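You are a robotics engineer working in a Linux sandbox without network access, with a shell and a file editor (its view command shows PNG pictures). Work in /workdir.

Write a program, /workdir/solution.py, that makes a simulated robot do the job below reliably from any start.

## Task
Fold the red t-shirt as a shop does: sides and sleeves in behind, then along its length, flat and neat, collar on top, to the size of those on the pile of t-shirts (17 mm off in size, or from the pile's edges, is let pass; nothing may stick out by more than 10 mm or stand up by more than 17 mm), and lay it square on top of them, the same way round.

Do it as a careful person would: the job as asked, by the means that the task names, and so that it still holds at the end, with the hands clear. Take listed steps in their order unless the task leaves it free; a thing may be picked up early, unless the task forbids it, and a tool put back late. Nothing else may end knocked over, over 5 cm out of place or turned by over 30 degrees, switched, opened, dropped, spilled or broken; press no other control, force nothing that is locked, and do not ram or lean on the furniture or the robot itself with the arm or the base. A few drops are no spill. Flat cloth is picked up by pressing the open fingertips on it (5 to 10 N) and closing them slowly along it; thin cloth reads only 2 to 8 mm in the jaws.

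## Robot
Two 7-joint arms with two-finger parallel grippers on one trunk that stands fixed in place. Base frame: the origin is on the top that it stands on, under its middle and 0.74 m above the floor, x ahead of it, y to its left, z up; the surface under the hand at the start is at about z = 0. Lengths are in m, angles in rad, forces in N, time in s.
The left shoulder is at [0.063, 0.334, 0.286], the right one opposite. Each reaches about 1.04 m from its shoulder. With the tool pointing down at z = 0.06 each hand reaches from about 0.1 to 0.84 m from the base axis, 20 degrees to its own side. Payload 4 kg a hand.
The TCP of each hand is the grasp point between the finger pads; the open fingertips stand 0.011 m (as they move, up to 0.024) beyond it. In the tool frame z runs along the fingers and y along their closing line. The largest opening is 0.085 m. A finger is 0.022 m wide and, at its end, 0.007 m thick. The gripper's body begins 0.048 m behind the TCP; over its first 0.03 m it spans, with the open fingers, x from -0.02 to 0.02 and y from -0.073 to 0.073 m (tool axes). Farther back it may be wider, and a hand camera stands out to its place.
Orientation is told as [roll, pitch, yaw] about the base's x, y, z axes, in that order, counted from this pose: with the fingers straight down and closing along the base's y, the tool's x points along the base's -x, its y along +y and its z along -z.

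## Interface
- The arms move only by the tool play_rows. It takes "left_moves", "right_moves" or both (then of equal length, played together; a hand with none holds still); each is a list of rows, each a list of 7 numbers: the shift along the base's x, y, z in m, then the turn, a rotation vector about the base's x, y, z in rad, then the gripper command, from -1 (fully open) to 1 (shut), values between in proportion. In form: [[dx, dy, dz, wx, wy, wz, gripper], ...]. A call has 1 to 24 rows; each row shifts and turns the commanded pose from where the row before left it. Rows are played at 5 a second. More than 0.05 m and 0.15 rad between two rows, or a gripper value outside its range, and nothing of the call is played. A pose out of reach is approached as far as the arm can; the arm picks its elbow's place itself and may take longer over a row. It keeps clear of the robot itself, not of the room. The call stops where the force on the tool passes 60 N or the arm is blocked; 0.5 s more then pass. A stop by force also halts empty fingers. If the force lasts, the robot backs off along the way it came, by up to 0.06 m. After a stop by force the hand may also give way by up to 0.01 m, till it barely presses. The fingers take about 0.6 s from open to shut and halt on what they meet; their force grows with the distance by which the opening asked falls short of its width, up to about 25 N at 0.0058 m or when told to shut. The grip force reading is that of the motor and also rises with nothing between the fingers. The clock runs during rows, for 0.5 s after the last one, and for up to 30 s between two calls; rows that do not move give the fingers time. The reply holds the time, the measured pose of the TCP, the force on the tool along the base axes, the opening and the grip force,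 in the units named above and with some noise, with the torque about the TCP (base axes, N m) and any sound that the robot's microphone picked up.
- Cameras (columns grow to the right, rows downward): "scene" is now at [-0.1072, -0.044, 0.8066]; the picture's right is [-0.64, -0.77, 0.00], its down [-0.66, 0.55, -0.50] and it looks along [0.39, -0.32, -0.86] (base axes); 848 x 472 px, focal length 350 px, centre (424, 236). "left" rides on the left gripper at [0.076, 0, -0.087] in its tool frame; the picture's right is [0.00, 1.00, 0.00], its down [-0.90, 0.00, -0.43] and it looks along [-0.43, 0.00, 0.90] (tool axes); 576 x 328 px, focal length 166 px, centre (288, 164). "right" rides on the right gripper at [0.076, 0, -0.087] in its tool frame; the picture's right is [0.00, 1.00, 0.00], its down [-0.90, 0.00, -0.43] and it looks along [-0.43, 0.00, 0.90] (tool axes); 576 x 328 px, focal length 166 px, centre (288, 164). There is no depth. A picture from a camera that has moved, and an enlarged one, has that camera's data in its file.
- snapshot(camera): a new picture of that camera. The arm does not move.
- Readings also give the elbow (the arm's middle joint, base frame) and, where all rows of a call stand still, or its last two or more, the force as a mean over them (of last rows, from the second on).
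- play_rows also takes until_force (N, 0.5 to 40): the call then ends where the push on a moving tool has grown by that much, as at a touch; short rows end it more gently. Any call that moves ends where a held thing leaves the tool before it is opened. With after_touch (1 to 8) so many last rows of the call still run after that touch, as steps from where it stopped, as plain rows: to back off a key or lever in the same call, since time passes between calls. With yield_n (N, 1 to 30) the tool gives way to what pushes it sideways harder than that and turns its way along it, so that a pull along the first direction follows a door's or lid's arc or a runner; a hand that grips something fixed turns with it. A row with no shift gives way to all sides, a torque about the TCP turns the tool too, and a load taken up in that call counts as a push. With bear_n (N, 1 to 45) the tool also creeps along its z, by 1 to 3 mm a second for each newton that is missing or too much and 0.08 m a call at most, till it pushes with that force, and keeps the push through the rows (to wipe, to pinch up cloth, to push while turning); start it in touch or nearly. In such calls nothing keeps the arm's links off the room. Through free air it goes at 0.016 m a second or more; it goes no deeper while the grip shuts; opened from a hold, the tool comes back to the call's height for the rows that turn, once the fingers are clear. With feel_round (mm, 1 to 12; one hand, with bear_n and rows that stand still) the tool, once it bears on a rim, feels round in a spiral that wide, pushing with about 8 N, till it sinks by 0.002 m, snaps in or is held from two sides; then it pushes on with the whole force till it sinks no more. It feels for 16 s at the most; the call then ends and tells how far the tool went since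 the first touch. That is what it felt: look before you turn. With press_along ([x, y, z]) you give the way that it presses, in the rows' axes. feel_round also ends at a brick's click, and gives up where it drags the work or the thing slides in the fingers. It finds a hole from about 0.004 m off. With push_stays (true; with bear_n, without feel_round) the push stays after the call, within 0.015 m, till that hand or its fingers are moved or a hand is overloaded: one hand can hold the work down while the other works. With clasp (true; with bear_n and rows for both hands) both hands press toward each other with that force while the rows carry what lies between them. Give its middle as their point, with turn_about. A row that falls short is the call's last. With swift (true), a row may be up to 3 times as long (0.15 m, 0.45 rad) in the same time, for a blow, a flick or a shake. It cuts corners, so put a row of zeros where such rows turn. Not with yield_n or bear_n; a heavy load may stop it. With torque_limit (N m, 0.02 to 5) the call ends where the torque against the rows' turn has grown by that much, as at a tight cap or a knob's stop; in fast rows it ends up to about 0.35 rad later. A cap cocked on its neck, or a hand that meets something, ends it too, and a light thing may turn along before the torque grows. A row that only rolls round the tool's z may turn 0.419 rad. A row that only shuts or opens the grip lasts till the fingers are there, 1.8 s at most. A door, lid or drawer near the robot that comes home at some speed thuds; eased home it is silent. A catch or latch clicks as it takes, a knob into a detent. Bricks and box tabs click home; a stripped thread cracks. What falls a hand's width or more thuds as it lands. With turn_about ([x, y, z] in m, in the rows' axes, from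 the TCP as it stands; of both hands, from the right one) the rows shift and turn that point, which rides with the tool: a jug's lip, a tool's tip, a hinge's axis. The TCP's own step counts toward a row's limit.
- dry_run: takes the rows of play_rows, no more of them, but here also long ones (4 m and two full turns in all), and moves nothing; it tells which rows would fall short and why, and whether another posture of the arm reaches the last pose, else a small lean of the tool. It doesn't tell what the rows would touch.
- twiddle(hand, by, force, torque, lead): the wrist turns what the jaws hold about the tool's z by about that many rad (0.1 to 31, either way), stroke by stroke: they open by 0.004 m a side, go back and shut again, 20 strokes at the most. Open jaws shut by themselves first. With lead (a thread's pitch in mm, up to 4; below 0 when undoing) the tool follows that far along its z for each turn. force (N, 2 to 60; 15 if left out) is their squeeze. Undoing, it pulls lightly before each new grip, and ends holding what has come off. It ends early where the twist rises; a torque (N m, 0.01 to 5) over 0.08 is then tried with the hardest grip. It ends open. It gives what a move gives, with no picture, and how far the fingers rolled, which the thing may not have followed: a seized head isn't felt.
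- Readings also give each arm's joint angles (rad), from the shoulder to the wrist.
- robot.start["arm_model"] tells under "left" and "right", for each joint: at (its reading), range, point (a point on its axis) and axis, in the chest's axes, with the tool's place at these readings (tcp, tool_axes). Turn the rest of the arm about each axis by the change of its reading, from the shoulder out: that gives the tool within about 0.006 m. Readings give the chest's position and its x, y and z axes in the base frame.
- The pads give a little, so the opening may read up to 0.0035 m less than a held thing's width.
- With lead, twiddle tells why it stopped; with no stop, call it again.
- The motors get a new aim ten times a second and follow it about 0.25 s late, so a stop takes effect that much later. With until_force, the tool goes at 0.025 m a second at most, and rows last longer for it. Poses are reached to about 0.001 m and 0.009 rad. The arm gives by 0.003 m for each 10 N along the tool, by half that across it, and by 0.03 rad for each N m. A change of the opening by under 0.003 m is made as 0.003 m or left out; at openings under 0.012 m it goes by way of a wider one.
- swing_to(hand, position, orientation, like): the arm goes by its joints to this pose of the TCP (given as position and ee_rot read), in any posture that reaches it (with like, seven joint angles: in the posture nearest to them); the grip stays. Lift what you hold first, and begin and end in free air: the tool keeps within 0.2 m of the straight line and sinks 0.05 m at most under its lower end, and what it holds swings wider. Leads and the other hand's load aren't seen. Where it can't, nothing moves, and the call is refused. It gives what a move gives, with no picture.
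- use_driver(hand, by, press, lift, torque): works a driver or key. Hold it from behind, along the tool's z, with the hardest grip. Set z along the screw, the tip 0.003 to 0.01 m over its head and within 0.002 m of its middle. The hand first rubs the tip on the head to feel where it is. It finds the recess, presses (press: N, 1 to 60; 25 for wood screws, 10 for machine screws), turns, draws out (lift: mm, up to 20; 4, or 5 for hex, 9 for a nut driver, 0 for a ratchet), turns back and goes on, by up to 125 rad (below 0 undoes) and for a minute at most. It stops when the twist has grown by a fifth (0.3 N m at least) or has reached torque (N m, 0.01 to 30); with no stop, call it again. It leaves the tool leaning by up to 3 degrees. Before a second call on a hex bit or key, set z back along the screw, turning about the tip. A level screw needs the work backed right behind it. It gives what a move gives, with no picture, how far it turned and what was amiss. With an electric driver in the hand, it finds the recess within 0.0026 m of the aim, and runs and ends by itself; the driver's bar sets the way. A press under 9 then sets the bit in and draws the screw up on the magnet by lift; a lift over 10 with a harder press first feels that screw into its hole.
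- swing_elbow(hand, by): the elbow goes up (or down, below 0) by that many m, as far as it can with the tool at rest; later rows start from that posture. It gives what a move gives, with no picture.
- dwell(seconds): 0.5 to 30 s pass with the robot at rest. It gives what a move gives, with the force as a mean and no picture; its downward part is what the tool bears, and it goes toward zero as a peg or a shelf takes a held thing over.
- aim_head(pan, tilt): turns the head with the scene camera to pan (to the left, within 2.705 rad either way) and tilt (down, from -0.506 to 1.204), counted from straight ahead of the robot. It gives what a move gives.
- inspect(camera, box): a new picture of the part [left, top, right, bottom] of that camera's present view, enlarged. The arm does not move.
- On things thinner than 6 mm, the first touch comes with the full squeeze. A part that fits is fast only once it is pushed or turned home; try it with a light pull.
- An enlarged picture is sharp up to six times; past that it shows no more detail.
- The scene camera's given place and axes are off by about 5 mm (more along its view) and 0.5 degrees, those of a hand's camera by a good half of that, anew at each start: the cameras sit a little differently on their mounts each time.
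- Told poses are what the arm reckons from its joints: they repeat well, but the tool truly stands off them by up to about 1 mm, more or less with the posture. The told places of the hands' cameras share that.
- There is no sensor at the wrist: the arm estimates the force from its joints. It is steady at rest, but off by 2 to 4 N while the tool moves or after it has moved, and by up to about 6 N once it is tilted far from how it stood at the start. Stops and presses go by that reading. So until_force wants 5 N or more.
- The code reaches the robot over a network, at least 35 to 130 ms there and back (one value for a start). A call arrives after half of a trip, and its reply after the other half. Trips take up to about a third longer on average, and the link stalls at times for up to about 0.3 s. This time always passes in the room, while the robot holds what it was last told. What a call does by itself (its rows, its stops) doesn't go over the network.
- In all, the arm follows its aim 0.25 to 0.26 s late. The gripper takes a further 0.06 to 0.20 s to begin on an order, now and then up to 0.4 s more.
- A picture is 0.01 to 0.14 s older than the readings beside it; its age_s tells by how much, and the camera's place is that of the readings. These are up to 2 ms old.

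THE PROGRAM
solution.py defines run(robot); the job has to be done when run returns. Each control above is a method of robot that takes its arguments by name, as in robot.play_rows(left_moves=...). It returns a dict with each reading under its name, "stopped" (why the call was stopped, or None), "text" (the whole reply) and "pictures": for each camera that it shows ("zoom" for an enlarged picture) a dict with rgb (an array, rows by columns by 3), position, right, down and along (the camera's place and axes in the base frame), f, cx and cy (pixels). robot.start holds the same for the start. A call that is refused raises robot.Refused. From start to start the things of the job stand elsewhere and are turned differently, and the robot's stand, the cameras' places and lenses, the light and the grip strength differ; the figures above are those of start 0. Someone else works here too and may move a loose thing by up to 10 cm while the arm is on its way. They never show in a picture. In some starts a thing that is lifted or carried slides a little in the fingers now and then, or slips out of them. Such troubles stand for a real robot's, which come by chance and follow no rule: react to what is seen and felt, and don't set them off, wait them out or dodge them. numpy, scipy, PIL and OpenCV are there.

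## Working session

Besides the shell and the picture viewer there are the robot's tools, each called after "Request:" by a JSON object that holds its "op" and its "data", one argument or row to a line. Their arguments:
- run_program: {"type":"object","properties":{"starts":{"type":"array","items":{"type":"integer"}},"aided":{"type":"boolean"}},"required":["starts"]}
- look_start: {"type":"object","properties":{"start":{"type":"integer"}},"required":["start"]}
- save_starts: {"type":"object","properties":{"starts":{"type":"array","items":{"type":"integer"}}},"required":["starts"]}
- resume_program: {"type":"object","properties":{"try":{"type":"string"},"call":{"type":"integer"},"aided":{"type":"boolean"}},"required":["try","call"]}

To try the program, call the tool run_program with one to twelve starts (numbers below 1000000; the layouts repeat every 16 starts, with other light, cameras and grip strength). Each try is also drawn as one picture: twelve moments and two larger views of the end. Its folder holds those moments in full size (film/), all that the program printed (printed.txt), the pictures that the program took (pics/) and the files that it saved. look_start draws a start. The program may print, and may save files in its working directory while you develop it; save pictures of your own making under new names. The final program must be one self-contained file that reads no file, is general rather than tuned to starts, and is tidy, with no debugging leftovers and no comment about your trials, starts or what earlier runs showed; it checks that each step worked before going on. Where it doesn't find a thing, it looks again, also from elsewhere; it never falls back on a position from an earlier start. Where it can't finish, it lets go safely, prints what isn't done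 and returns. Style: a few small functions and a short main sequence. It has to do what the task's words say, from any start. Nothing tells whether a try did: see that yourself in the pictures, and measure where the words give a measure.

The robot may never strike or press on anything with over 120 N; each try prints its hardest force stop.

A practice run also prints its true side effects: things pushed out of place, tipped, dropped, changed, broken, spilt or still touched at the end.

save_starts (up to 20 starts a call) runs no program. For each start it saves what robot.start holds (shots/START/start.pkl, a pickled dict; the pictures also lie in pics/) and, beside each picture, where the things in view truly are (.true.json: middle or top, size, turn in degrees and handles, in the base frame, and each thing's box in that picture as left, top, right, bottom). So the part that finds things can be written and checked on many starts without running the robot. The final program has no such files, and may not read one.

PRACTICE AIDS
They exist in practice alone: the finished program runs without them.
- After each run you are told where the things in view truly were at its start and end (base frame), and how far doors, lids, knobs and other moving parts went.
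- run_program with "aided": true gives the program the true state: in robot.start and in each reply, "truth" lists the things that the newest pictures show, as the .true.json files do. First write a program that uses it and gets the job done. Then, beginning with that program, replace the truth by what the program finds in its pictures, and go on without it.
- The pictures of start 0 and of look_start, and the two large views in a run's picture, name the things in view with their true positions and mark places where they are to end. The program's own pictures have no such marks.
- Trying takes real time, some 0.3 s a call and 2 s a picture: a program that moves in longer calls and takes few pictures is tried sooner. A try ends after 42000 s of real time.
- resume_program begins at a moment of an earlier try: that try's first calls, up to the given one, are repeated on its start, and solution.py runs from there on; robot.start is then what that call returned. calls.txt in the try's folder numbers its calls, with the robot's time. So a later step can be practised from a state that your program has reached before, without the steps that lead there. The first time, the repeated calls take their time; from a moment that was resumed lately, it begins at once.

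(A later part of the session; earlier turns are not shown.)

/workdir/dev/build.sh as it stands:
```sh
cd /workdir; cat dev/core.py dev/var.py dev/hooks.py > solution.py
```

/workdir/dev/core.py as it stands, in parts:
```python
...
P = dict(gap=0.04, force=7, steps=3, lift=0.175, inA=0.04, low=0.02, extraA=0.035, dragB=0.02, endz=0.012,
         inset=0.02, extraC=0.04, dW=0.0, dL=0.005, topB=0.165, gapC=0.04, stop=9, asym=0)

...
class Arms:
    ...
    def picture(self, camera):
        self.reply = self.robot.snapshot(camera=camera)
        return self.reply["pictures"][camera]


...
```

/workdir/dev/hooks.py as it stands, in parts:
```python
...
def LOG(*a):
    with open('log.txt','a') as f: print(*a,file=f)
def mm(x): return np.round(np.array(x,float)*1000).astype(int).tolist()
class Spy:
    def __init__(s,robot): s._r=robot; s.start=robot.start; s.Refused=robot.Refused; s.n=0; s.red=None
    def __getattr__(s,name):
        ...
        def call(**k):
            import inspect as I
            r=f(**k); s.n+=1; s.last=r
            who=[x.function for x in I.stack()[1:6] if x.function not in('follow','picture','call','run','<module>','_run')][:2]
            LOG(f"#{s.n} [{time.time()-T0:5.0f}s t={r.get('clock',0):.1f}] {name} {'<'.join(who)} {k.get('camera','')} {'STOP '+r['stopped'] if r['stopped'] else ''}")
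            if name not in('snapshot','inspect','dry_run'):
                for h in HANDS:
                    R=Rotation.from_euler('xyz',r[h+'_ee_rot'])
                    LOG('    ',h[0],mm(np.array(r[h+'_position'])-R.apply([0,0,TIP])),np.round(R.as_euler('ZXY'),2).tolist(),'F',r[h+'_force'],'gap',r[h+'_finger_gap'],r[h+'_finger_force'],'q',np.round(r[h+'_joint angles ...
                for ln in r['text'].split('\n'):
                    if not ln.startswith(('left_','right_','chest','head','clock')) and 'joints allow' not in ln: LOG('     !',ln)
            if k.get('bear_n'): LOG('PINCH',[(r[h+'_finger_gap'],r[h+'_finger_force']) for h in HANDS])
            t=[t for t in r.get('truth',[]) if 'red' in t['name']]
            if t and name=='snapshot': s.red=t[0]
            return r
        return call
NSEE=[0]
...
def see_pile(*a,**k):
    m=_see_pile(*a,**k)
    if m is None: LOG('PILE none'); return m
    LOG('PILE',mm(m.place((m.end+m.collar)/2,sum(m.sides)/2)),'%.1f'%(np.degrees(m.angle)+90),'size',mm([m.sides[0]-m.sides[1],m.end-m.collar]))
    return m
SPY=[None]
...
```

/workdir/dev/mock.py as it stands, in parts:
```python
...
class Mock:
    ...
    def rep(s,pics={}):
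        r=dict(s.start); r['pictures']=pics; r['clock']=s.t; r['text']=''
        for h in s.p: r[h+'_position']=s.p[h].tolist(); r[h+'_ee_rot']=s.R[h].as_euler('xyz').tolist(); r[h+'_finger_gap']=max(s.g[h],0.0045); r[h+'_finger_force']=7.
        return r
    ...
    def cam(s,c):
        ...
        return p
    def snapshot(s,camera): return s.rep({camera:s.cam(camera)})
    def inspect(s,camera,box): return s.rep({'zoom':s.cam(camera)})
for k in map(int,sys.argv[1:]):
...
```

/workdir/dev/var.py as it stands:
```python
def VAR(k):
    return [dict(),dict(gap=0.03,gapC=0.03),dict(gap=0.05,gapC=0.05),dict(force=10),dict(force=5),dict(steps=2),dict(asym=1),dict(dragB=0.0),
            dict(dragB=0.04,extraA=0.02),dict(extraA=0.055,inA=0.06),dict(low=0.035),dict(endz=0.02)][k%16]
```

```bash
cd /workdir && python3 - <<'E'
s=open('dev/core.py').read()
s=s.replace('''        self.reply = self.robot.snapshot(camera=camera)
        return self.reply["pictures"][camera]''','''        return self.robot.snapshot(camera=camera)["pictures"][camera]''')
open('dev/core.py','w').write(s)
s=open('dev/hooks.py').read()
s=s.replace("r=f(**k); s.n+=1; s.last=r","r=f(**k); s.n+=1\n            if 'left_ee_rot' in r: s.last=r")
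s=s.replace("    LOG('PILE',mm(","    t=SPY[0].blue; tr=[mm(m.place((m.end+m.collar)/2,sum(m.sides)/2)-t['centre'][:2]),round(np.degrees(m.angle)+90-t['yaw'],1)] if t else ''\n    LOG('PILE',tr,mm(")
s=s.replace("s.red=None","s.red=None; s.blue=None").replace("            return r\n","            t=[t for t in r.get('truth',[]) if 'blue' in t['name']]\n            if t: s.blue=t[0]\n            return r\n")
open('dev/hooks.py','w').write(s)
s=open('dev/mock.py').read()
s=s.replace("return s.rep({camera:s.cam(camera)})","return dict(pictures={camera:s.cam(camera)},stopped=None,text='')").replace("return s.rep({'zoom':s.cam(camera)})","return dict(pictures={'zoom':s.cam(camera)},stopped=None,text='')")
open('dev/mock.py','w').write(s)
E
sh dev/build.sh; python3 dev/mock.py 0; for s in 0 1 2 3 4 5 6 7 9 10; do grep -hE "^(TRUE|SHIRT|PILE)" runs/007_start$s/log.txt | tail -3| cut -c1-200; done; cat runs/007_start0/log.txt | head -12
```

```text
0 done t=60
SHIRT [298, -285] -3.3 s [-169, 281] L [155, 255, 167, 167, 167, 165] R [-157, -253, -167, -167, -167, -167]
TRUE hemR,hemL,slvL,slvR [[433, -171, 2], [436, 162, 2], [91, 252, 3], [87, -253, 3]] neck [-154, -3] top 0.008 open 1.0
PILE [465, 160] 63.9 size [176, 216]
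SHIRT [295, -296] 2.4 s [-169, 277] L [151, 251, 165, 165, 165, 165] R [-151, -251, -165, -165, -165, -165]
TRUE hemR,hemL,slvL,slvR [[435, -164, 2], [434, 169, 2], [87, 253, 3], [91, -252, 2]] neck [-159, -1] top 0.009 open 1.0
PILE [413, 156] 83.5 size [173, 212]
SHIRT [295, -290] 4.6 s [-169, 279] L [157, 255, 167, 167, 167, 167] R [-155, -253, -167, -165, -165, -165]
TRUE hemR,hemL,slvL,slvR [[434, -164, 2], [434, 169, 2], [87, 253, 3], [89, -252, 3]] neck [-153, -4] top 0.008 open 1.0
PILE [338, 179] 120.4 size [172, 212]
SHIRT [303, -306] -4.5 s [-167, 277] L [155, 249, 165, 165, 165, 165] R [-153, -251, -165, -165, -165, -165]
TRUE hemR,hemL,slvL,slvR [[434, -165, 2], [433, 168, 2], [87, 253, 3], [88, -252, 3]] neck [-154, 2] top 0.009 open 1.0
PILE [486, 168] 99.7 size [175, 216]
SHIRT [295, -311] -9.8 s [-171, 279] L [151, 255, 167, 167, 167, 167] R [-151, -255, -167, -167, -167, -165]
TRUE hemR,hemL,slvL,slvR [[434, -166, 2], [434, 167, 2], [87, 252, 3], [88, -252, 3]] neck [-152, -3] top 0.008 open 1.0
PILE [433, 149] 105.8 size [173, 212]
SHIRT [358, -277] -9.5 s [-163, 275] L [159, 247, 163, 163, 163, 163] R [-161, -247, -163, -163, -163, -163]
TRUE hemR,hemL,slvL,slvR [[435, -163, 2], [433, 170, 2], [86, 253, 3], [90, -252, 3]] neck [-156, 0] top 0.011 open 1.0
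PILE [489, 140] 110.0 size [176, 218]
SHIRT [285, -300] 4.0 s [-171, 281] L [153, 255, 167, 167, 167, 167] R [-151, -257, -167, -167, -167, -167]
TRUE hemR,hemL,slvL,slvR [[435, -164, 2], [433, 169, 2], [87, 253, 3], [89, -252, 3]] neck [-152, -1] top 0.008 open 1.0
PILE [374, 202] 121.1 size [174, 212]
SHIRT [291, -300] 6.5 s [-167, 279] L [157, 251, 165, 165, 165, 165] R [-157, -253, -165, -165, -165, -165]
TRUE hemR,hemL,slvL,slvR [[435, -163, 2], [433, 169, 2], [86, 253, 3], [89, -252, 2]] neck [-151, -3] top 0.008 open 1.0
PILE [388, 175] 92.7 size [174, 216]
SHIRT [319, -254] -4.3 s [-169, 279] L [157, 255, 167, 167, 167, 167] R [-155, -255, -167, -167, -165, -165]
TRUE hemR,hemL,slvL,slvR [[436, -163, 2], [433, 170, 2], [86, 253, 3], [91, -252, 3]] neck [-154, -4] top 0.008 open 1.0
PILE [341, 181] 123.8 size [174, 216]
SHIRT [317, -293] 1.8 s [-169, 277] L [155, 253, 165, 165, 165, 165] R [-153, -253, -165, -165, -165, -165]
TRUE hemR,hemL,slvL,slvR [[435, -166, 2], [434, 167, 2], [88, 252, 3], [89, -252, 3]] neck [-155, 1] top 0.008 open 1.0
PILE [367, 135] 80.6 size [174, 215]
VARIANT 0 {}
SHIRT [303, -292] -3.9 s [-173, 281] L [153, 255, 169, 167, 169, 167] R [-101, -259, -211, -167, -167, -167]
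PILE [461, 165] 64.3 size [177, 222]
#1 [    9s t=5.5] play_rows look  
     l [513, 138, 272] [3.08, 0.0, 0.0] F [-0.1, -1.5, 0.7] gap 0.0852 0.1 q [0.7, 0.5, 0.5, 1.3, -0.2, 1.4, -0.2]
     r [375, -317, 410] [3.08, 0.0, 0.0] F [-2.8, 1.3, 0.1] gap 0.0852 0.0 q [0.1, 0.0, 0.1, 1.4, -0.0, 1.7, -0.1]
#2 [   10s t=0.0] snapshot look right 
SHIRT [298, -285] -3.3 s [-169, 281] L [155, 255, 167, 167, 167, 165] R [-157, -253, -167, -167, -167, -167]
TRUE hemR,hemL,slvL,slvR [[433, -171, 2], [436, 162, 2], [91, 252, 3], [87, -253, 3]] neck [-154, -3] top 0.008 open 1.0
#3 [   11s t=0.0] snapshot look left 
PILE [465, 160] 63.9 size [176, 216]
Traceback (most recent call last):
```

```bash
cd /workdir && sed -i 's/dW=0.0, dL=0.005/dW=0.012, dL=0.018/' dev/core.py && sh dev/build.sh && python3 dev/mock.py 0 && cat > dev/sum.sh <<'E'
# usage: sum.sh runno [starts...]
r=$1; shift
for d in $( [ $# -gt 0 ] && for s in "$@"; do echo runs/${r}_start$s; done || ls -dv runs/${r}_start*); do grep -hE "^(VARIANT|PINCH|TRUE|SHIRT|NOTE|     !|Failed|.*Error)" $d/log.txt | awk '/^PINCH/{p=1} /^(SHIRT|TRUE)/{if(!p) next} {print}' | sed 's/hemR,hemL,slvL,slvR//; s/, /,/g' | cut -c1-220; done
E
```

```text
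0 done t=60
```

Request:
{"op": "run_program", "data": {
  "starts": [0,1,2,3,4,5,6,7,9,10],
  "aided": true
}}

```text
start 0: the program ran to its end; ended at 30 s after 12 calls; force stops 0; side effects: none; picture: runs/008_start0/film.png
truly, at the start (base frame, m): red t-shirt middle [0.347, -0.293, 0.002], its own corners (two of the hem, then the upper outer ends) [[0.567, -0.474, 0.002], [0.589, -0.142, 0.002], [0.249, -0.033, 0.003], [0.216, -0.537, 0.003]], the middle of its top edge [0.144, -0.279, 0.002], 100% lying open; folded blue t-shirt middle [0.461, 0.163, 0.031], turned 63.0 degrees; folded green t-shirt middle [0.452, 0.159, 0.01], turned 60.0 degrees
truly, at the end (base frame, m): red t-shirt middle [0.347, -0.291, 0.002], its own corners (two of the hem, then the upper outer ends) [[0.567, -0.472, 0.002], [0.587, -0.146, 0.006], [0.249, -0.036, 0.002], [0.216, -0.534, 0.002]], the middle of its top edge [0.145, -0.276, 0.002], 100% lying open; folded blue t-shirt middle [0.461, 0.163, 0.031], turned 63.0 degrees; folded green t-shirt middle [0.452, 0.159, 0.01], turned 60.0 degrees
EXC a move fell short

start 1: the program ran to its end; ended at 89 s after 34 calls; force stops 0; side effects: none; picture: runs/008_start1/film.png
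truly, at the start (base frame, m): red t-shirt middle [0.339, -0.294, 0.002], its own corners (two of the hem, then the upper outer ends) [[0.578, -0.449, 0.002], [0.562, -0.117, 0.002], [0.212, -0.048, 0.003], [0.238, -0.552, 0.002]], the middle of its top edge [0.136, -0.304, 0.002], 100% lying open; folded blue t-shirt middle [0.414, 0.156, 0.031], turned 83.0 degrees; folded green t-shirt middle [0.404, 0.16, 0.01], turned 80.0 degrees
truly, at the end (base frame, m): red t-shirt middle [0.4, 0.142, 0.054], its own corners (two of the hem, then the upper outer ends) [[0.303, 0.066, 0.045], [0.335, 0.23, 0.043], [0.337, 0.22, 0.048], [0.32, 0.125, 0.05]], the middle of its top edge [0.29, 0.127, 0.043], 32% lying open; label feeder middle [0.389, 0.63, 0.038], turned 90.0 degrees; folded blue t-shirt middle [0.414, 0.156, 0.031], turned 83.0 degrees; folded green t-shirt middle [0.404, 0.16, 0.01], turned 80.0 degrees; fudge box middle [0.325, 0.754, 0.016], turned 86.0 degrees

start 2: the program ran to its end; ended at 98 s after 34 calls; force stops 0; side effects: none; picture: runs/008_start2/film.png
truly, at the start (base frame, m): red t-shirt middle [0.345, -0.289, 0.002], its own corners (two of the hem, then the upper outer ends) [[0.589, -0.435, 0.002], [0.562, -0.103, 0.002], [0.21, -0.047, 0.003], [0.252, -0.55, 0.003]], the middle of its top edge [0.143, -0.306, 0.002], 100% lying open; folded blue t-shirt middle [0.335, 0.178, 0.031], turned 119.0 degrees; folded green t-shirt middle [0.329, 0.174, 0.01], turned 117.0 degrees
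truly, at the end (base frame, m): red t-shirt middle [0.309, 0.199, 0.045], its own corners (two of the hem, then the upper outer ends) [[0.376, 0.076, 0.005], [0.215, 0.278, 0.002], [0.206, 0.182, 0.038], [0.295, 0.059, 0.039]], the middle of its top edge [0.195, 0.163, 0.002], 39% lying open; label feeder middle [0.389, 0.63, 0.038], turned 90.0 degrees; folded blue t-shirt middle [0.335, 0.178, 0.031], turned 119.0 degrees; folded green t-shirt middle [0.329, 0.174, 0.01], turned 117.0 degrees; lavender soap middle [0.407, 0.754, 0.013], turned 87.0 degrees; green tea box middle [0.49, 0.754, 0.022], turned 93.0 degrees

start 3: the program ran to its end; ended at 88 s after 33 calls; force stops 0; side effects: none; picture: runs/008_start3/film.png
truly, at the start (base frame, m): red t-shirt middle [0.351, -0.307, 0.002], its own corners (two of the hem, then the upper outer ends) [[0.569, -0.49, 0.002], [0.594, -0.158, 0.002], [0.256, -0.046, 0.003], [0.217, -0.549, 0.003]], the middle of its top edge [0.149, -0.291, 0.002], 100% lying open; folded blue t-shirt middle [0.486, 0.166, 0.031], turned 99.0 degrees; folded green t-shirt middle [0.475, 0.155, 0.01], turned 96.0 degrees
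truly, at the end (base frame, m): red t-shirt middle [0.494, 0.169, 0.054], its own corners (two of the hem, then the upper outer ends) [[0.409, 0.096, 0.052], [0.409, 0.218, 0.048], [0.433, 0.182, 0.061], [0.423, 0.163, 0.052]], the middle of its top edge [0.382, 0.147, 0.043], 32% lying open; label feeder middle [0.389, 0.63, 0.038], turned 90.0 degrees; folded blue t-shirt middle [0.486, 0.166, 0.031], turned 99.0 degrees; folded green t-shirt middle [0.475, 0.155, 0.01], turned 96.0 degrees

start 4: the program ran to its end; ended at 34 s after 12 calls; force stops 0; side effects: none; picture: runs/008_start4/film.png
truly, at the start (base frame, m): red t-shirt middle [0.345, -0.322, 0.002], its own corners (two of the hem, then the upper outer ends) [[0.545, -0.525, 0.002], [0.601, -0.197, 0.002], [0.274, -0.054, 0.003], [0.189, -0.551, 0.003]], the middle of its top edge [0.145, -0.288, 0.002], 100% lying open; folded blue t-shirt middle [0.427, 0.151, 0.031], turned 105.0 degrees; folded green t-shirt middle [0.417, 0.138, 0.01], turned 102.0 degrees
truly, at the end (base frame, m): red t-shirt middle [0.345, -0.32, 0.002], its own corners (two of the hem, then the upper outer ends) [[0.544, -0.522, 0.002], [0.601, -0.201, 0.003], [0.274, -0.056, 0.002], [0.188, -0.546, 0.003]], the middle of its top edge [0.147, -0.282, 0.002], 100% lying open; folded blue t-shirt middle [0.427, 0.151, 0.031], turned 105.0 degrees; folded green t-shirt middle [0.417, 0.138, 0.01], turned 102.0 degrees
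EXC a move fell short

start 5: the program ran to its end; ended at 92 s after 33 calls; force stops 0; side effects: none; picture: runs/008_start5/film.png
truly, at the start (base frame, m): red t-shirt middle [0.404, -0.284, 0.002], its own corners (two of the hem, then the upper outer ends) [[0.606, -0.485, 0.002], [0.659, -0.156, 0.002], [0.331, -0.017, 0.003], [0.251, -0.515, 0.003]], the middle of its top edge [0.204, -0.252, 0.002], 100% lying open; folded blue t-shirt middle [0.491, 0.138, 0.031], turned 109.0 degrees; folded green t-shirt middle [0.482, 0.128, 0.01], turned 107.0 degrees; white wash basket middle [0.12, -0.73, 0.033], turned 90.0 degrees
truly, at the end (base frame, m): red t-shirt middle [0.46, -0.085, 0.014], its own corners (two of the hem, then the upper outer ends) [[0.516, -0.198, 0.019], [0.602, -0.194, 0.002], [0.251, -0.118, 0.002], [0.62, 0.021, 0.017]], the middle of its top edge [0.38, -0.056, 0.026], 41% lying open; label feeder middle [0.439, 0.63, 0.038], turned 90.0 degrees; fudge box middle [0.375, 0.754, 0.016], turned 86.0 degrees; folded blue t-shirt middle [0.491, 0.138, 0.031], turned 109.0 degrees; lavender soap middle [0.457, 0.754, 0.013], turned 87.0 degrees

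start 6: the program ran to its end; ended at 80 s after 34 calls; force stops 0; side effects: none; picture: runs/008_start6/film.png
truly, at the start (base frame, m): red t-shirt middle [0.335, -0.296, 0.002], its own corners (two of the hem, then the upper outer ends) [[0.578, -0.444, 0.002], [0.553, -0.112, 0.002], [0.202, -0.053, 0.003], [0.239, -0.556, 0.003]], the middle of its top edge [0.133, -0.311, 0.002], 100% lying open; folded blue t-shirt middle [0.368, 0.201, 0.031], turned 120.0 degrees; folded green t-shirt middle [0.362, 0.196, 0.01], turned 118.0 degrees
truly, at the end (base frame, m): red t-shirt middle [0.356, 0.226, 0.036], its own corners (two of the hem, then the upper outer ends) [[0.329, 0.069, 0.017], [0.238, 0.297, 0.008], [0.246, 0.239, 0.046], [0.447, 0.089, 0.001]], the middle of its top edge [0.253, 0.186, 0.049], 44% lying open; label feeder middle [0.389, 0.63, 0.038], turned 90.0 degrees; folded blue t-shirt middle [0.368, 0.201, 0.031], turned 120.0 degrees; folded green t-shirt middle [0.362, 0.196, 0.01], turned 118.0 degrees

start 7: the program ran to its end; ended at 39 s after 13 calls; force stops 0; side effects: none; picture: runs/008_start7/film.png
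truly, at the start (base frame, m): red t-shirt middle [0.342, -0.296, 0.002], its own corners (two of the hem, then the upper outer ends) [[0.592, -0.433, 0.002], [0.552, -0.103, 0.002], [0.198, -0.059, 0.003], [0.258, -0.56, 0.002]], the middle of its top edge [0.141, -0.32, 0.002], 100% lying open; folded blue t-shirt middle [0.385, 0.173, 0.031], turned 92.0 degrees; folded green t-shirt middle [0.375, 0.168, 0.01], turned 90.0 degrees
truly, at the end (base frame, m): red t-shirt middle [0.341, -0.294, 0.002], its own corners (two of the hem, then the upper outer ends) [[0.59, -0.432, 0.002], [0.552, -0.105, 0.002], [0.198, -0.06, 0.002], [0.255, -0.556, 0.002]], the middle of its top edge [0.14, -0.316, 0.002], 100% lying open; folded blue t-shirt middle [0.385, 0.173, 0.031], turned 92.0 degrees; folded green t-shirt middle [0.375, 0.168, 0.01], turned 90.0 degrees
EXC a move fell short

start 9: the program ran to its end; ended at 44 s after 15 calls; force stops 0; side effects: none; picture: runs/008_start9/film.png
truly, at the start (base frame, m): red t-shirt middle [0.368, -0.26, 0.002], its own corners (two of the hem, then the upper outer ends) [[0.588, -0.441, 0.002], [0.61, -0.109, 0.002], [0.27, 0.0, 0.003], [0.237, -0.504, 0.003]], the middle of its top edge [0.165, -0.246, 0.002], 100% lying open; folded blue t-shirt middle [0.341, 0.177, 0.031], turned 123.0 degrees; folded green t-shirt middle [0.336, 0.172, 0.01], turned 120.0 degrees
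truly, at the end (base frame, m): red t-shirt middle [0.378, -0.133, 0.005], its own corners (two of the hem, then the upper outer ends) [[0.602, -0.279, 0.002], [0.607, -0.086, 0.001], [0.264, -0.139, 0.001], [0.251, -0.346, 0.002]], the middle of its top edge [0.179, -0.098, 0.002], 80% lying open; folded green t-shirt middle [0.336, 0.172, 0.01], turned 120.0 degrees; folded blue t-shirt middle [0.341, 0.177, 0.031], turned 123.0 degrees; succulent middle [-0.035, 0.21, 0.053], turned -70.0 degrees
EXC a move fell short

start 10: the program ran to its end; ended at 86 s after 34 calls; force stops 0; side effects: none; picture: runs/008_start10/film.png
truly, at the start (base frame, m): red t-shirt middle [0.365, -0.29, 0.002], its own corners (two of the hem, then the upper outer ends) [[0.602, -0.449, 0.002], [0.59, -0.116, 0.002], [0.242, -0.042, 0.003], [0.259, -0.546, 0.003]], the middle of its top edge [0.162, -0.297, 0.002], 100% lying open; folded blue t-shirt middle [0.366, 0.137, 0.031], turned 80.0 degrees; folded green t-shirt middle [0.357, 0.14, 0.01], turned 78.0 degrees
truly, at the end (base frame, m): red t-shirt middle [0.373, 0.135, 0.054], its own corners (two of the hem, then the upper outer ends) [[0.262, 0.068, 0.049], [0.293, 0.199, 0.053], [0.317, 0.132, 0.046], [0.319, 0.161, 0.056]], the middle of its top edge [0.261, 0.152, 0.044], 31% lying open; label feeder middle [0.389, 0.63, 0.038], turned 90.0 degrees; folded blue t-shirt middle [0.366, 0.137, 0.031], turned 80.0 degrees; green tea box middle [0.49, 0.754, 0.022], turned 93.0 degrees; fudge box middle [0.325, 0.754, 0.016], turned 86.0 degrees; folded green t-shirt middle [0.357, 0.14, 0.01], turned 78.0 degrees
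```

```bash
cd /workdir; sh dev/sum.sh 008
```

```text
VARIANT 0 {}
PINCH [(0.0,20.2),(0.0,20.1)]
SHIRT [299,-283] -3.7 s [-169,281] L [151,247,163,165,163,163] R [-153,-255,-165,-165,-165,-163]
TRUE  [[434,-168,2],[433,158,6],[88,246,2],[87,-253,2]] neck [-154,-3] top 0.011 open 1.0
     ! left hand out of reach,approached as far as the arm can: row 10 (row 10: the arm would meet the other arm; short by 0.016 m and 0.017 rad)
     ! right hand out of reach,approached as far as the arm can: row 10 (row 10: the arm would meet the other arm; short by 0.009 m and 0.0 rad)
VARIANT 1 {'gap': 0.03,'gapC': 0.03}
PINCH [(0.0022,6.4),(0.0025,2.8)]
SHIRT [283,-141] -0.2 s [-147,281] L [85,91,93,93,95,95] R [-151,-255,-201,-193,-195,-193]
TRUE  [[409,-130,5],[403,60,2],[86,74,1],[96,-222,10]] neck [-131,-28] top 0.031 open 0.79
PINCH [(0.0036,5.3),(0.0036,3.0)]
SHIRT [286,-158] 1.2 s [-157,277] L [87,95,99,97,97,97] R [-97,-97,-97,-99,-99,-97]
TRUE  [[415,-8,2],[415,74,2],[93,86,1],[89,37,10]] neck [-140,-30] top 0.032 open 0.55
PINCH [(0.0022,28.9),(0.0025,28.6)]
VARIANT 2 {'gap': 0.05,'gapC': 0.05}
PINCH [(0.0046,7.3),(0.0038,8.4)]
SHIRT [283,-136] 4.5 s [-167,281] L [103,103,103,101,99,99] R [-157,-253,-167,-167,-165,-165]
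TRUE  [[434,-162,2],[426,32,2],[86,-40,1],[88,-253,2]] neck [-151,-5] top 0.019 open 0.81
PINCH [(0.0,30.4),(0.0024,5.7)]
SHIRT [258,-127] -20.7 s [-161,235] L [37,69,107,133,155,167] R [-71,-119,-61,-83,-99,-67]
TRUE  [[332,-53,4],[369,181,2],[64,45,15],[36,-36,2]] neck [-117,-59] top 0.054 open 0.5
PINCH [(0.0032,8.0),(0.0038,7.4)]
VARIANT 3 {'force': 10}
PINCH [(0.0043,5.2),(0.004,6.5)]
SHIRT [314,-157] -3.5 s [-165,275] L [101,99,99,97,97,95] R [-157,-249,-165,-165,-165,-165]
TRUE  [[431,-169,2],[428,26,2],[85,-45,6],[84,-253,3]] neck [-151,6] top 0.018 open 0.8
PINCH [(0.0043,6.0),(0.0023,43.4)]
SHIRT [311,-172] -4.4 s [-161,277] L [103,103,103,103,101,99] R [-99,-95,-93,-95,-93,-93]
TRUE  [[429,-25,2],[427,47,1],[86,-35,2],[79,50,5]] neck [-149,0] top 0.021 open 0.56
PINCH [(0.0073,17.3),(0.0043,44.1)]
VARIANT 4 {'force': 5}
PINCH [(0.0,17.3),(0.0,17.0)]
SHIRT [296,-308] -10.2 s [-169,279] L [151,247,163,163,163,163] R [-155,-253,-167,-165,-165,-163]
TRUE  [[433,-166,2],[432,160,3],[85,245,2],[87,-253,3]] neck [-151,-1] top 0.01 open 1.0
     ! stops so far: 1
     ! stopped in row 11 (left hand): the arm was blocked (arm near the other arm); the commanded pose is now the measured one
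VARIANT 5 {'steps': 2}
PINCH [(0.0,20.1),(0.0009,24.6)]
SHIRT [344,-158] -16.6 s [-141,245] L [109,69,71,83,93,59] R [-187,-219,-173,-189,-199,-207]
TRUE  [[380,-202,17],[358,99,4],[-3,29,1],[53,-238,5]] neck [-132,7] top 0.035 open 0.73
PINCH [(0.0036,3.3),(0.0,20.5)]
SHIRT [384,-142] -20.7 s [-147,229] L [63,49,51,59,61,65] R [-101,-147,-181,-197,-105,-123]
TRUE  [[402,10,2],[345,115,2],[-18,27,1],[198,-159,2]] neck [-125,-45] top 0.045 open 0.52
PINCH [(0.0,20.3),(0.0015,24.6)]
VARIANT 6 {'asym': 1}
PINCH [(0.0048,5.5),(0.0036,8.4)]
SHIRT [273,-143] 3.2 s [-167,281] L [97,99,99,99,99,99] R [-157,-253,-167,-167,-167,-165]
TRUE  [[433,-160,2],[428,37,2],[90,-42,1],[86,-248,2]] neck [-150,-4] top 0.018 open 0.8
PINCH [(0.0,23.8),(0.0,23.0)]
SHIRT [273,-144] 3.4 s [-167,281] L [97,97,99,99,97,97] R [-157,-251,-167,-165,-165,-163]
TRUE  [[432,-161,2],[428,36,2],[90,-42,1],[86,-248,2]] neck [-149,-3] top 0.018 open 0.79
PINCH [(0.0043,4.6),(0.0052,4.8)]
VARIANT 7 {'dragB': 0.0}
PINCH [(0.0016,1.4),(0.0,33.4)]
SHIRT [292,-298] 6.3 s [-167,277] L [151,245,163,163,163,161] R [-157,-251,-165,-165,-165,-165]
TRUE  [[435,-164,2],[433,165,2],[86,248,2],[88,-251,2]] neck [-153,-1] top 0.008 open 1.0
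     ! left hand out of reach,approached as far as the arm can: row 10 (row 10: the arm would meet the other arm; short by 0.034 m and 0.035 rad)
VARIANT 9 {'extraA': 0.055,'inA': 0.06}
PINCH [(0.0039,17.3),(0.0039,10.3)]
SHIRT [330,-98] -4.6 s [-167,281] L [101,103,103,103,101,99] R [-153,-259,-205,-165,-163,-161]
TRUE  [[438,-156,2],[427,41,2],[89,-39,1],[93,-251,2]] neck [-152,-7] top 0.019 open 0.81
PINCH [(0.0008,2.0),(0.0012,43.9)]
     ! stopped in row 3 (right hand): the held thing left the tool; the commanded pose is now the measured one
VARIANT 10 {'low': 0.035}
PINCH [(0.0044,7.1),(0.0044,4.4)]
SHIRT [313,-143] 2.0 s [-167,279] L [101,101,101,101,99,99] R [-155,-253,-167,-167,-165,-163]
TRUE  [[435,-163,2],[428,30,2],[85,-47,2],[88,-252,3]] neck [-153,1] top 0.018 open 0.81
PINCH [(0.0029,30.1),(0.004,6.0)]
SHIRT [310,-155] 2.4 s [-163,281] L [95,93,95,95,95,93] R [-91,-89,-91,-91,-91,-91]
TRUE  [[431,-27,2],[427,30,2],[84,-50,1],[89,46,4]] neck [-148,-3] top 0.023 open 0.53
PINCH [(0.0064,11.6),(0.0068,13.4)]
```

```bash
cd /workdir; echo ------; cat dev/core.py
```

```text
------
"""Fold the red t-shirt and lay it on the pile."""
from types import SimpleNamespace

import cv2
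import numpy as np
from scipy.spatial.transform import Rotation

HANDS = ("left", "right")
TIP = 0.024            # shut fingertips beyond the TCP
WRIST = 0.334          # wrist joint behind the fingertips
REACH = (0.255, 0.722)  # usable distance from shoulder to wrist
OPEN = 0.085
CELL = 0.002           # cell size of the views from above

P = dict(gap=0.04, force=7, steps=3, lift=0.175, inA=0.04, low=0.02, extraA=0.035, dragB=0.02, endz=0.012,
         inset=0.02, extraC=0.04, dW=0.012, dL=0.018, topB=0.165, gapC=0.04, stop=9, asym=0)


class Failed(Exception):
    pass


def axes(angle):
    """Unit vectors along a heading and to its left."""
    c, s = np.cos(angle), np.sin(angle)
    return np.array([c, s]), np.array([-s, c])


# ---------------------------------------------------------------- moving

def pose(xy, z, yaw, gap, roll=0.0, pitch=0.0):
    """Fingertip place, yaw, roll across the closing line, pitch about it, and the opening."""
    return np.array([xy[0], xy[1], z, yaw, roll, pitch, gap])


def tcp_of(p):
    turn = Rotation.from_euler("ZXY", p[3:6])
    return p[:3] + turn.apply([0, 0, TIP]), turn


def grip_command(gap):
    return float(np.clip(1 - 2 * gap / OPEN, -1, 1))


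class Arms:
    def __init__(self, robot):
        self.robot = robot
        self.reply = robot.start
        self.yaw = {h: robot.start[h + "_ee_rot"][2] for h in HANDS}
        self.gap = {h: robot.start[h + "_finger_gap"] for h in HANDS}
        self.shoulder = {"left": np.array([0.06, 0.33, 0.286]), "right": np.array([0.06, -0.33, 0.286])}

    def at(self, hand):
        turn = Rotation.from_euler("xyz", self.reply[hand + "_ee_rot"])
        tip = np.array(self.reply[hand + "_position"]) - turn.apply([0, 0, TIP])
        yaw, roll, pitch = turn.as_euler("ZXY")
        yaw += 2 * np.pi * round((self.yaw[hand] - yaw) / (2 * np.pi))
        return pose(tip, tip[2], yaw, self.gap[hand], roll, pitch)

    def leaned(self, hand, p, may_roll=True):
        """The pose nearest to p, at the same fingertip place, that the arm reaches."""
        steps = np.arange(-0.8, 0.81, 0.02)
        roll, pitch = (g.ravel() for g in np.meshgrid(steps if may_roll else [p[4]], steps))
        turns = Rotation.from_euler("ZXY", np.c_[np.full_like(roll, p[3]), roll, pitch])
        span = np.linalg.norm(p[:3] + turns.apply([0, 0, WRIST]) - self.shoulder[hand], axis=1)
        miss = np.maximum(0, np.maximum(REACH[0] - span, span - REACH[1]))
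        best = np.argmin(1000 * miss + (roll - p[4]) ** 2 + 4 * (pitch - p[5]) ** 2)
        return pose(p, p[2], p[3], p[6], roll[best], pitch[best])

    def follow(self, stations, step=0.04, turn=0.13, **options):
        """Move through stations, each a dict of hand -> pose, the hands in step."""
        now = {h: self.at(h) for h in stations[0]}
        track = [now]
        for goal in stations:
            count = max(max(np.linalg.norm(goal[h][:3] - now[h][:3]) / step,
                            np.linalg.norm(goal[h][3:6] - now[h][3:6]) / turn, 1) for h in now)
            for share in np.linspace(0, 1, int(np.ceil(count)) + 1)[1:]:
                track.append({h: now[h] + share * (goal[h] - now[h]) for h in now})
            now = goal
        for first in range(0, len(track) - 1, 24):
            part = track[first:first + 25]
            rows = {h + "_moves": [row(a[h], b[h]) for a, b in zip(part, part[1:])] for h in now}
            self.reply = self.robot.play_rows(**rows, **options)
            for h in now:
                self.yaw[h], self.gap[h] = part[-1][h][3], part[-1][h][6]
            if self.reply["stopped"] or (not options and any(np.linalg.norm(self.at(h)[:3] - part[-1][h][:3]) > 0.012 for h in now)):
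                raise Failed("a move fell short")

    def picture(self, camera):
        return self.robot.snapshot(camera=camera)["pictures"][camera]


def row(a, b):
    (pa, ra), (pb, rb) = tcp_of(a), tcp_of(b)
    return [*map(float, pb - pa), *map(float, (rb * ra.inv()).as_rotvec()), grip_command(b[6])]


# ---------------------------------------------------------------- seeing

def view_from_above(picture, origin, angle, z, half):
    """The plane at height z as a square picture about origin: rows run along angle, columns to its left."""
    ticks = np.arange(-half, half + CELL / 2, CELL)
    u, n = axes(angle)
    xy = origin + ticks[:, None, None] * u + ticks[None, :, None] * n
    ray = np.dstack([xy, np.full(xy.shape[:2], z)]) - picture["position"]
    depth = np.maximum(ray @ picture["along"], 1e-6)
    col = picture["cx"] - 0.5 + picture["f"] * (ray @ picture["right"]) / depth
    line = picture["cy"] - 0.5 + picture["f"] * (ray @ picture["down"]) / depth
    rgb = cv2.remap(picture["rgb"], col.astype("f4"), line.astype("f4"), cv2.INTER_LINEAR)
    return cv2.GaussianBlur(rgb.astype("f4"), (0, 0), 0.8), ticks


def redness(rgb):
    return (rgb[..., 0] - 2 * rgb[..., 1] + rgb[..., 2]) / (rgb.max(-1) + 15) * (rgb[..., 0] > 1.2 * rgb[..., 2])


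def blueness(rgb):
    return np.minimum(rgb[..., 2] - rgb[..., 0], 3 * (rgb[..., 2] - rgb[..., 1])) / (rgb.max(-1) + 15)


def largest(mask):
    """The largest patch of a mask, with its holes filled."""
    contours = cv2.findContours(mask.astype("u1"), cv2.RETR_EXTERNAL, cv2.CHAIN_APPROX_SIMPLE)[0]
    patch = np.zeros(mask.shape, "u1")
    if contours:
        cv2.drawContours(patch, [max(contours, key=cv2.contourArea)], -1, 1, -1)
    return patch > 0


def grown(mask, cells):
    return cv2.dilate(mask.astype("u1"), cv2.getStructuringElement(cv2.MORPH_ELLIPSE, (2 * cells + 1,) * 2)) > 0


def garment(rgb, score, sure):
    """Mask of a shirt of one colour, and of the print on it."""
    value = score(rgb)
    core = largest(~grown(~grown(~grown(value <= sure, 1), 3), 2))
    if core.sum() * CELL ** 2 < 0.004:
        return None, None
    cloth = grown(core, 3) & (value > 0.3 * np.median(value[core]))
    inside = largest(~grown(~grown(cloth, 8), 9))
    star = largest(inside & ~cloth & (rgb[..., 1] > 1.2 * np.median(rgb[core, 1])))
    return largest(cloth | grown(star, 2) & inside), star


def edge_line(ticks, values):
    """Robust slope and offset of an edge."""
    keep = np.isfinite(values)
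    for _ in range(3):
        fit = np.polyfit(ticks[keep], values[keep], 1)
        miss = np.abs(values - np.polyval(fit, ticks))
        keep = miss <= max(CELL, 2 * np.nanmedian(miss))
    return fit


def extents(mask, ticks):
    """Lowest and highest coordinate of the mask in each row."""
    seen = np.where(mask.any(1), 1.0, np.nan)
    return seen * (ticks[mask.argmax(1)] - CELL / 2), seen * (ticks[::-1][mask[:, ::-1].argmax(1)] + CELL / 2)


def centre_of(mask, ticks):
    return np.array([ticks[i].mean() for i in np.nonzero(mask)])


def edge_heading(mask):
    """Heading of the mask's straight edges, but for quarter turns."""
    soft = cv2.GaussianBlur(mask.astype("f4"), (0, 0), 3)
    slope = cv2.Sobel(soft, -1, 0, 1) + 1j * cv2.Sobel(soft, -1, 1, 0)
    headings = np.radians(np.arange(-45, 45, 0.5))
    turn, weight = np.angle(slope[np.abs(slope) > 0.3]), np.abs(slope[np.abs(slope) > 0.3])
    return headings[np.argmax([weight @ np.exp(8 * np.cos(4 * (turn - h))) for h in headings])]


def measure(picture, near, z, score, sure, half, folded):
    """Outline of a shirt in its own axes: from the print, s runs away from the collar and t to the left."""
    rgb, ticks = view_from_above(picture, near, 0.0, z, half + 0.15)
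    mask, star = garment(rgb, score, sure)
    if mask is None or star.sum() * CELL ** 2 < 0.0008:
        return None
    origin = near + centre_of(star, ticks)
    bulk = centre_of(star, ticks) - centre_of(mask, ticks)
    angle = edge_heading(mask) + np.pi / 2 * np.arange(-1, 3)
    points = np.column_stack([ticks[i] for i in np.nonzero(mask)]) - centre_of(star, ticks)
    lane = lambda a: (points @ axes(a)[0])[np.abs(points @ axes(a)[1]) < 0.06].max()
    angle = max(angle, key=(lambda a: bulk @ axes(a)[0]) if folded else lane)
    for final in (False, True):
        rgb, ticks = view_from_above(picture, origin, angle, z, half)
        mask, star = garment(rgb, score, sure)
        right, left = extents(mask, ticks)
        top, bottom = extents(mask.T, ticks)
        end = np.nanmedian(bottom[np.abs(ticks) < 0.07])
        collar = np.nanmin(top[np.abs(ticks) < 0.08])
        straight = (ticks < end - 0.025) & (ticks > (collar + 0.05 if folded else 0.06))
        sides = [edge_line(ticks[straight], e[straight]) for e in (left, right)]
        if not final:
            angle += np.arctan((sides[0][0] + sides[1][0]) / 2)
    u, n = axes(angle)
    return SimpleNamespace(origin=origin, angle=angle, u=u, n=n, ticks=ticks, mask=mask, rgb=rgb, collar=collar, end=end,
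                           left=left, right=right, top=top, bottom=bottom,
                           sides=[np.polyval(f, ticks[straight].mean()) for f in sides],
                           place=lambda s, t: origin + s * u + t * n)


def see_shirt(picture, near):
    return measure(picture, near, 0.005, redness, 0.33, 0.33, False)


def see_pile(picture, near, z):
    return measure(picture, near, z, blueness, 0.15, 0.22, True)


# ---------------------------------------------------------------- the job

def look(arms, shirt, pile):
    """Put the right camera over the shirt and the left one over the pile, and measure both."""
    mid = shirt.place((shirt.collar + shirt.end) / 2, (np.nanmax(shirt.left) + np.nanmin(shirt.right)) / 2 - 0.02)
    goal = {"right": pose(mid + 0.02 * shirt.u, 0.41, shirt.angle + np.pi, OPEN),
            "left": pose(pile.origin + 0.0 * shirt.u, 0.27, shirt.angle + np.pi, OPEN)}
    arms.follow([{h: arms.leaned(h, goal[h]) for h in HANDS}], step=0.045)
    return see_shirt(arms.picture("right"), shirt.origin), see_pile(arms.picture("left"), pile.origin, 0.034)


def pinch(arms, spots, gap, shift=(0, 0)):
    """Press the open fingertips on the cloth and close them along it."""
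    above = {h: arms.leaned(h, pose(p, 0.1, p[3], gap, 0, p[5])) for h, p in spots.items()}
    arms.follow([above], step=0.045)
    arms.follow([{h: pose(p, 0.007 + 0.011 * abs(np.sin(p[5])), p[3], gap, 0, p[5]) for h, p in spots.items()}], step=0.03)
    gaps = [gap] + list(np.linspace(gap, 0.013, P["steps"])[1:]) + [0]
    rows = [[*(float(x * (a - max(b, 0.004)) / 2) for x in shift), 0, 0, 0, 0, grip_command(b)] for a, b in zip([gap] + gaps, gaps)]
    arms.reply = arms.robot.play_rows(**{h + "_moves": rows for h in spots}, bear_n=P["force"], press_along=[0, 0, -1])
    for h in spots:
        arms.gap[h] = 0.0


def carry(arms, spots, way, step=0.025):
    """Move both pinches by the (shift, height) pairs of way."""
    arms.follow([{h: arms.leaned(h, pose(p[:2] + shift, z + 0.011 * abs(np.sin(p[5])), p[3], 0, 0, p[5]))
                  for h, p in spots.items()} for shift, z in way], step=step)


def let_go(arms, outward):
    now = {h: arms.at(h) for h in HANDS}
    arms.follow([{h: p + [0, 0, 0, 0, 0, 0, 0.02] for h, p in now.items()},
                 {h: arms.leaned(h, p + [*(0.01 * outward), 0.06, 0, 0, 0, 0.02]) for h, p in now.items()}], step=0.02)


def side_spots(arms, shirt, t_shoulder, t_hem):
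    yaw = shirt.angle + np.pi
    places = {"left": shirt.place(shirt.end - 0.022, t_hem), "right": shirt.place(shirt.collar + 0.055, t_shoulder)}
    return {h: arms.leaned(h, pose(places[h], 0.005, yaw, 0), may_roll=False) for h in HANDS}


def fold_first_side(arms, shirt, pile):
    width = pile.sides[0] - pile.sides[1] + P["dW"]
    spots = side_spots(arms, shirt, width / 2, width / 2)
    pinch(arms, spots, P["gap"])
    n = shirt.n
    far = 0.15 + P["extraA"] - P["inA"]
    carry(arms, spots, [(-0.3 * P["inA"] * n, 0.08), (-P["inA"] * n, P["lift"]), (-P["inA"] * n, 0.155),
                        ((far - P["extraA"] - P["low"] + 0.005) * n, P["low"]), (far * n, P["endz"])])
    let_go(arms, n)


def fold_second_side(arms, shirt, pile):
    width = pile.sides[0] - pile.sides[1] + P["dW"]
    part = (shirt.ticks > shirt.collar + 0.05) & (shirt.ticks < shirt.end - 0.02)
    edge = edge_line(shirt.ticks[part], shirt.left[part])
    spots = side_spots(arms, shirt, *(np.polyval(edge, [shirt.collar + 0.055, shirt.end - 0.022]) - width))
    n = shirt.n
    pinch(arms, spots, P["gap"], n * P["asym"])
    free = width - P["gap"] / 2
    hinge = width - (0 if P["asym"] else 0.01)
    arc = [((hinge - (free - 0.005) * np.cos(a)) * n, 0.005 + (P["topB"] - 0.005) * np.sin(a)) for a in np.radians([25, 50, 70, 88])]
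    rest = hinge - free
    carry(arms, spots, arc + [((hinge - 0.015) * n, 0.145), ((rest + P["low"]) * n, P["low"]), ((rest - P["dragB"]) * n, P["endz"])])
    let_go(arms, -n)


def fold_onto_pile(arms, shirt, pile):
    length = pile.end - pile.collar
    s = shirt.collar + length + P["dL"]
    near = np.abs(shirt.ticks - s) < 0.02
    t = {"left": np.nanmedian(shirt.left[near]) - P["inset"], "right": np.nanmedian(shirt.right[near]) + P["inset"]}
    part = (shirt.ticks > shirt.collar + 0.05) & (shirt.ticks < shirt.end - 0.02)
    mid = np.nanmean(shirt.left[part] + shirt.right[part]) / 2
    quarter = {"left": 1.5 * np.pi, "right": 0.5 * np.pi}
    spots = {h: arms.leaned(h, pose(shirt.place(s, t[h]), 0.005, shirt.angle + quarter[h], 0, 0, -0.1), may_roll=False) for h in HANDS}
    arms.follow([{h: pose(arms.at(h), 0.27, spots[h][3], OPEN) for h in HANDS}], step=0.045)
    pinch(arms, spots, P["gapC"])
    top = 0.042
    hang = length - P["gapC"] / 2 + 0.005
    carry(arms, spots, [(0, 0.1), (0, hang + top + 0.015)])
    end = pile.end - 0.015
    def over(back, z):
        return {h: arms.leaned(h, pose(pile.place(end - back, sum(pile.sides) / 2 + t[h] - mid), z, pile.angle + quarter[h], 0, 0, spots[h][5])) for h in HANDS}
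    arms.follow([over(hang + P["extraC"] - 0.01, hang + top + 0.015)], step=0.025, turn=0.07)
    arms.follow([over(hang + P["extraC"] - 0.01, hang + top), over(P["extraC"] + 0.02, top + 0.03), over(0, top + 0.02)], step=0.025)
    let_go(arms, pile.u)


def run(robot):
    arms = Arms(robot)
    scene = robot.start["pictures"]["scene"]
    shirt = see_shirt(scene, np.array([0.35, -0.25]))
    pile = see_pile(scene, np.array([0.35, 0.15]), 0.034)
    shirt, pile = look(arms, shirt, pile)
    for i, fold in enumerate((fold_first_side, fold_second_side, fold_onto_pile)):
        fold(arms, shirt, pile)
        if i == 2 or i + 1 >= P["stop"]:
            break
        shirt, pile = look(arms, shirt, pile)
    return arms, shirt, pile
```

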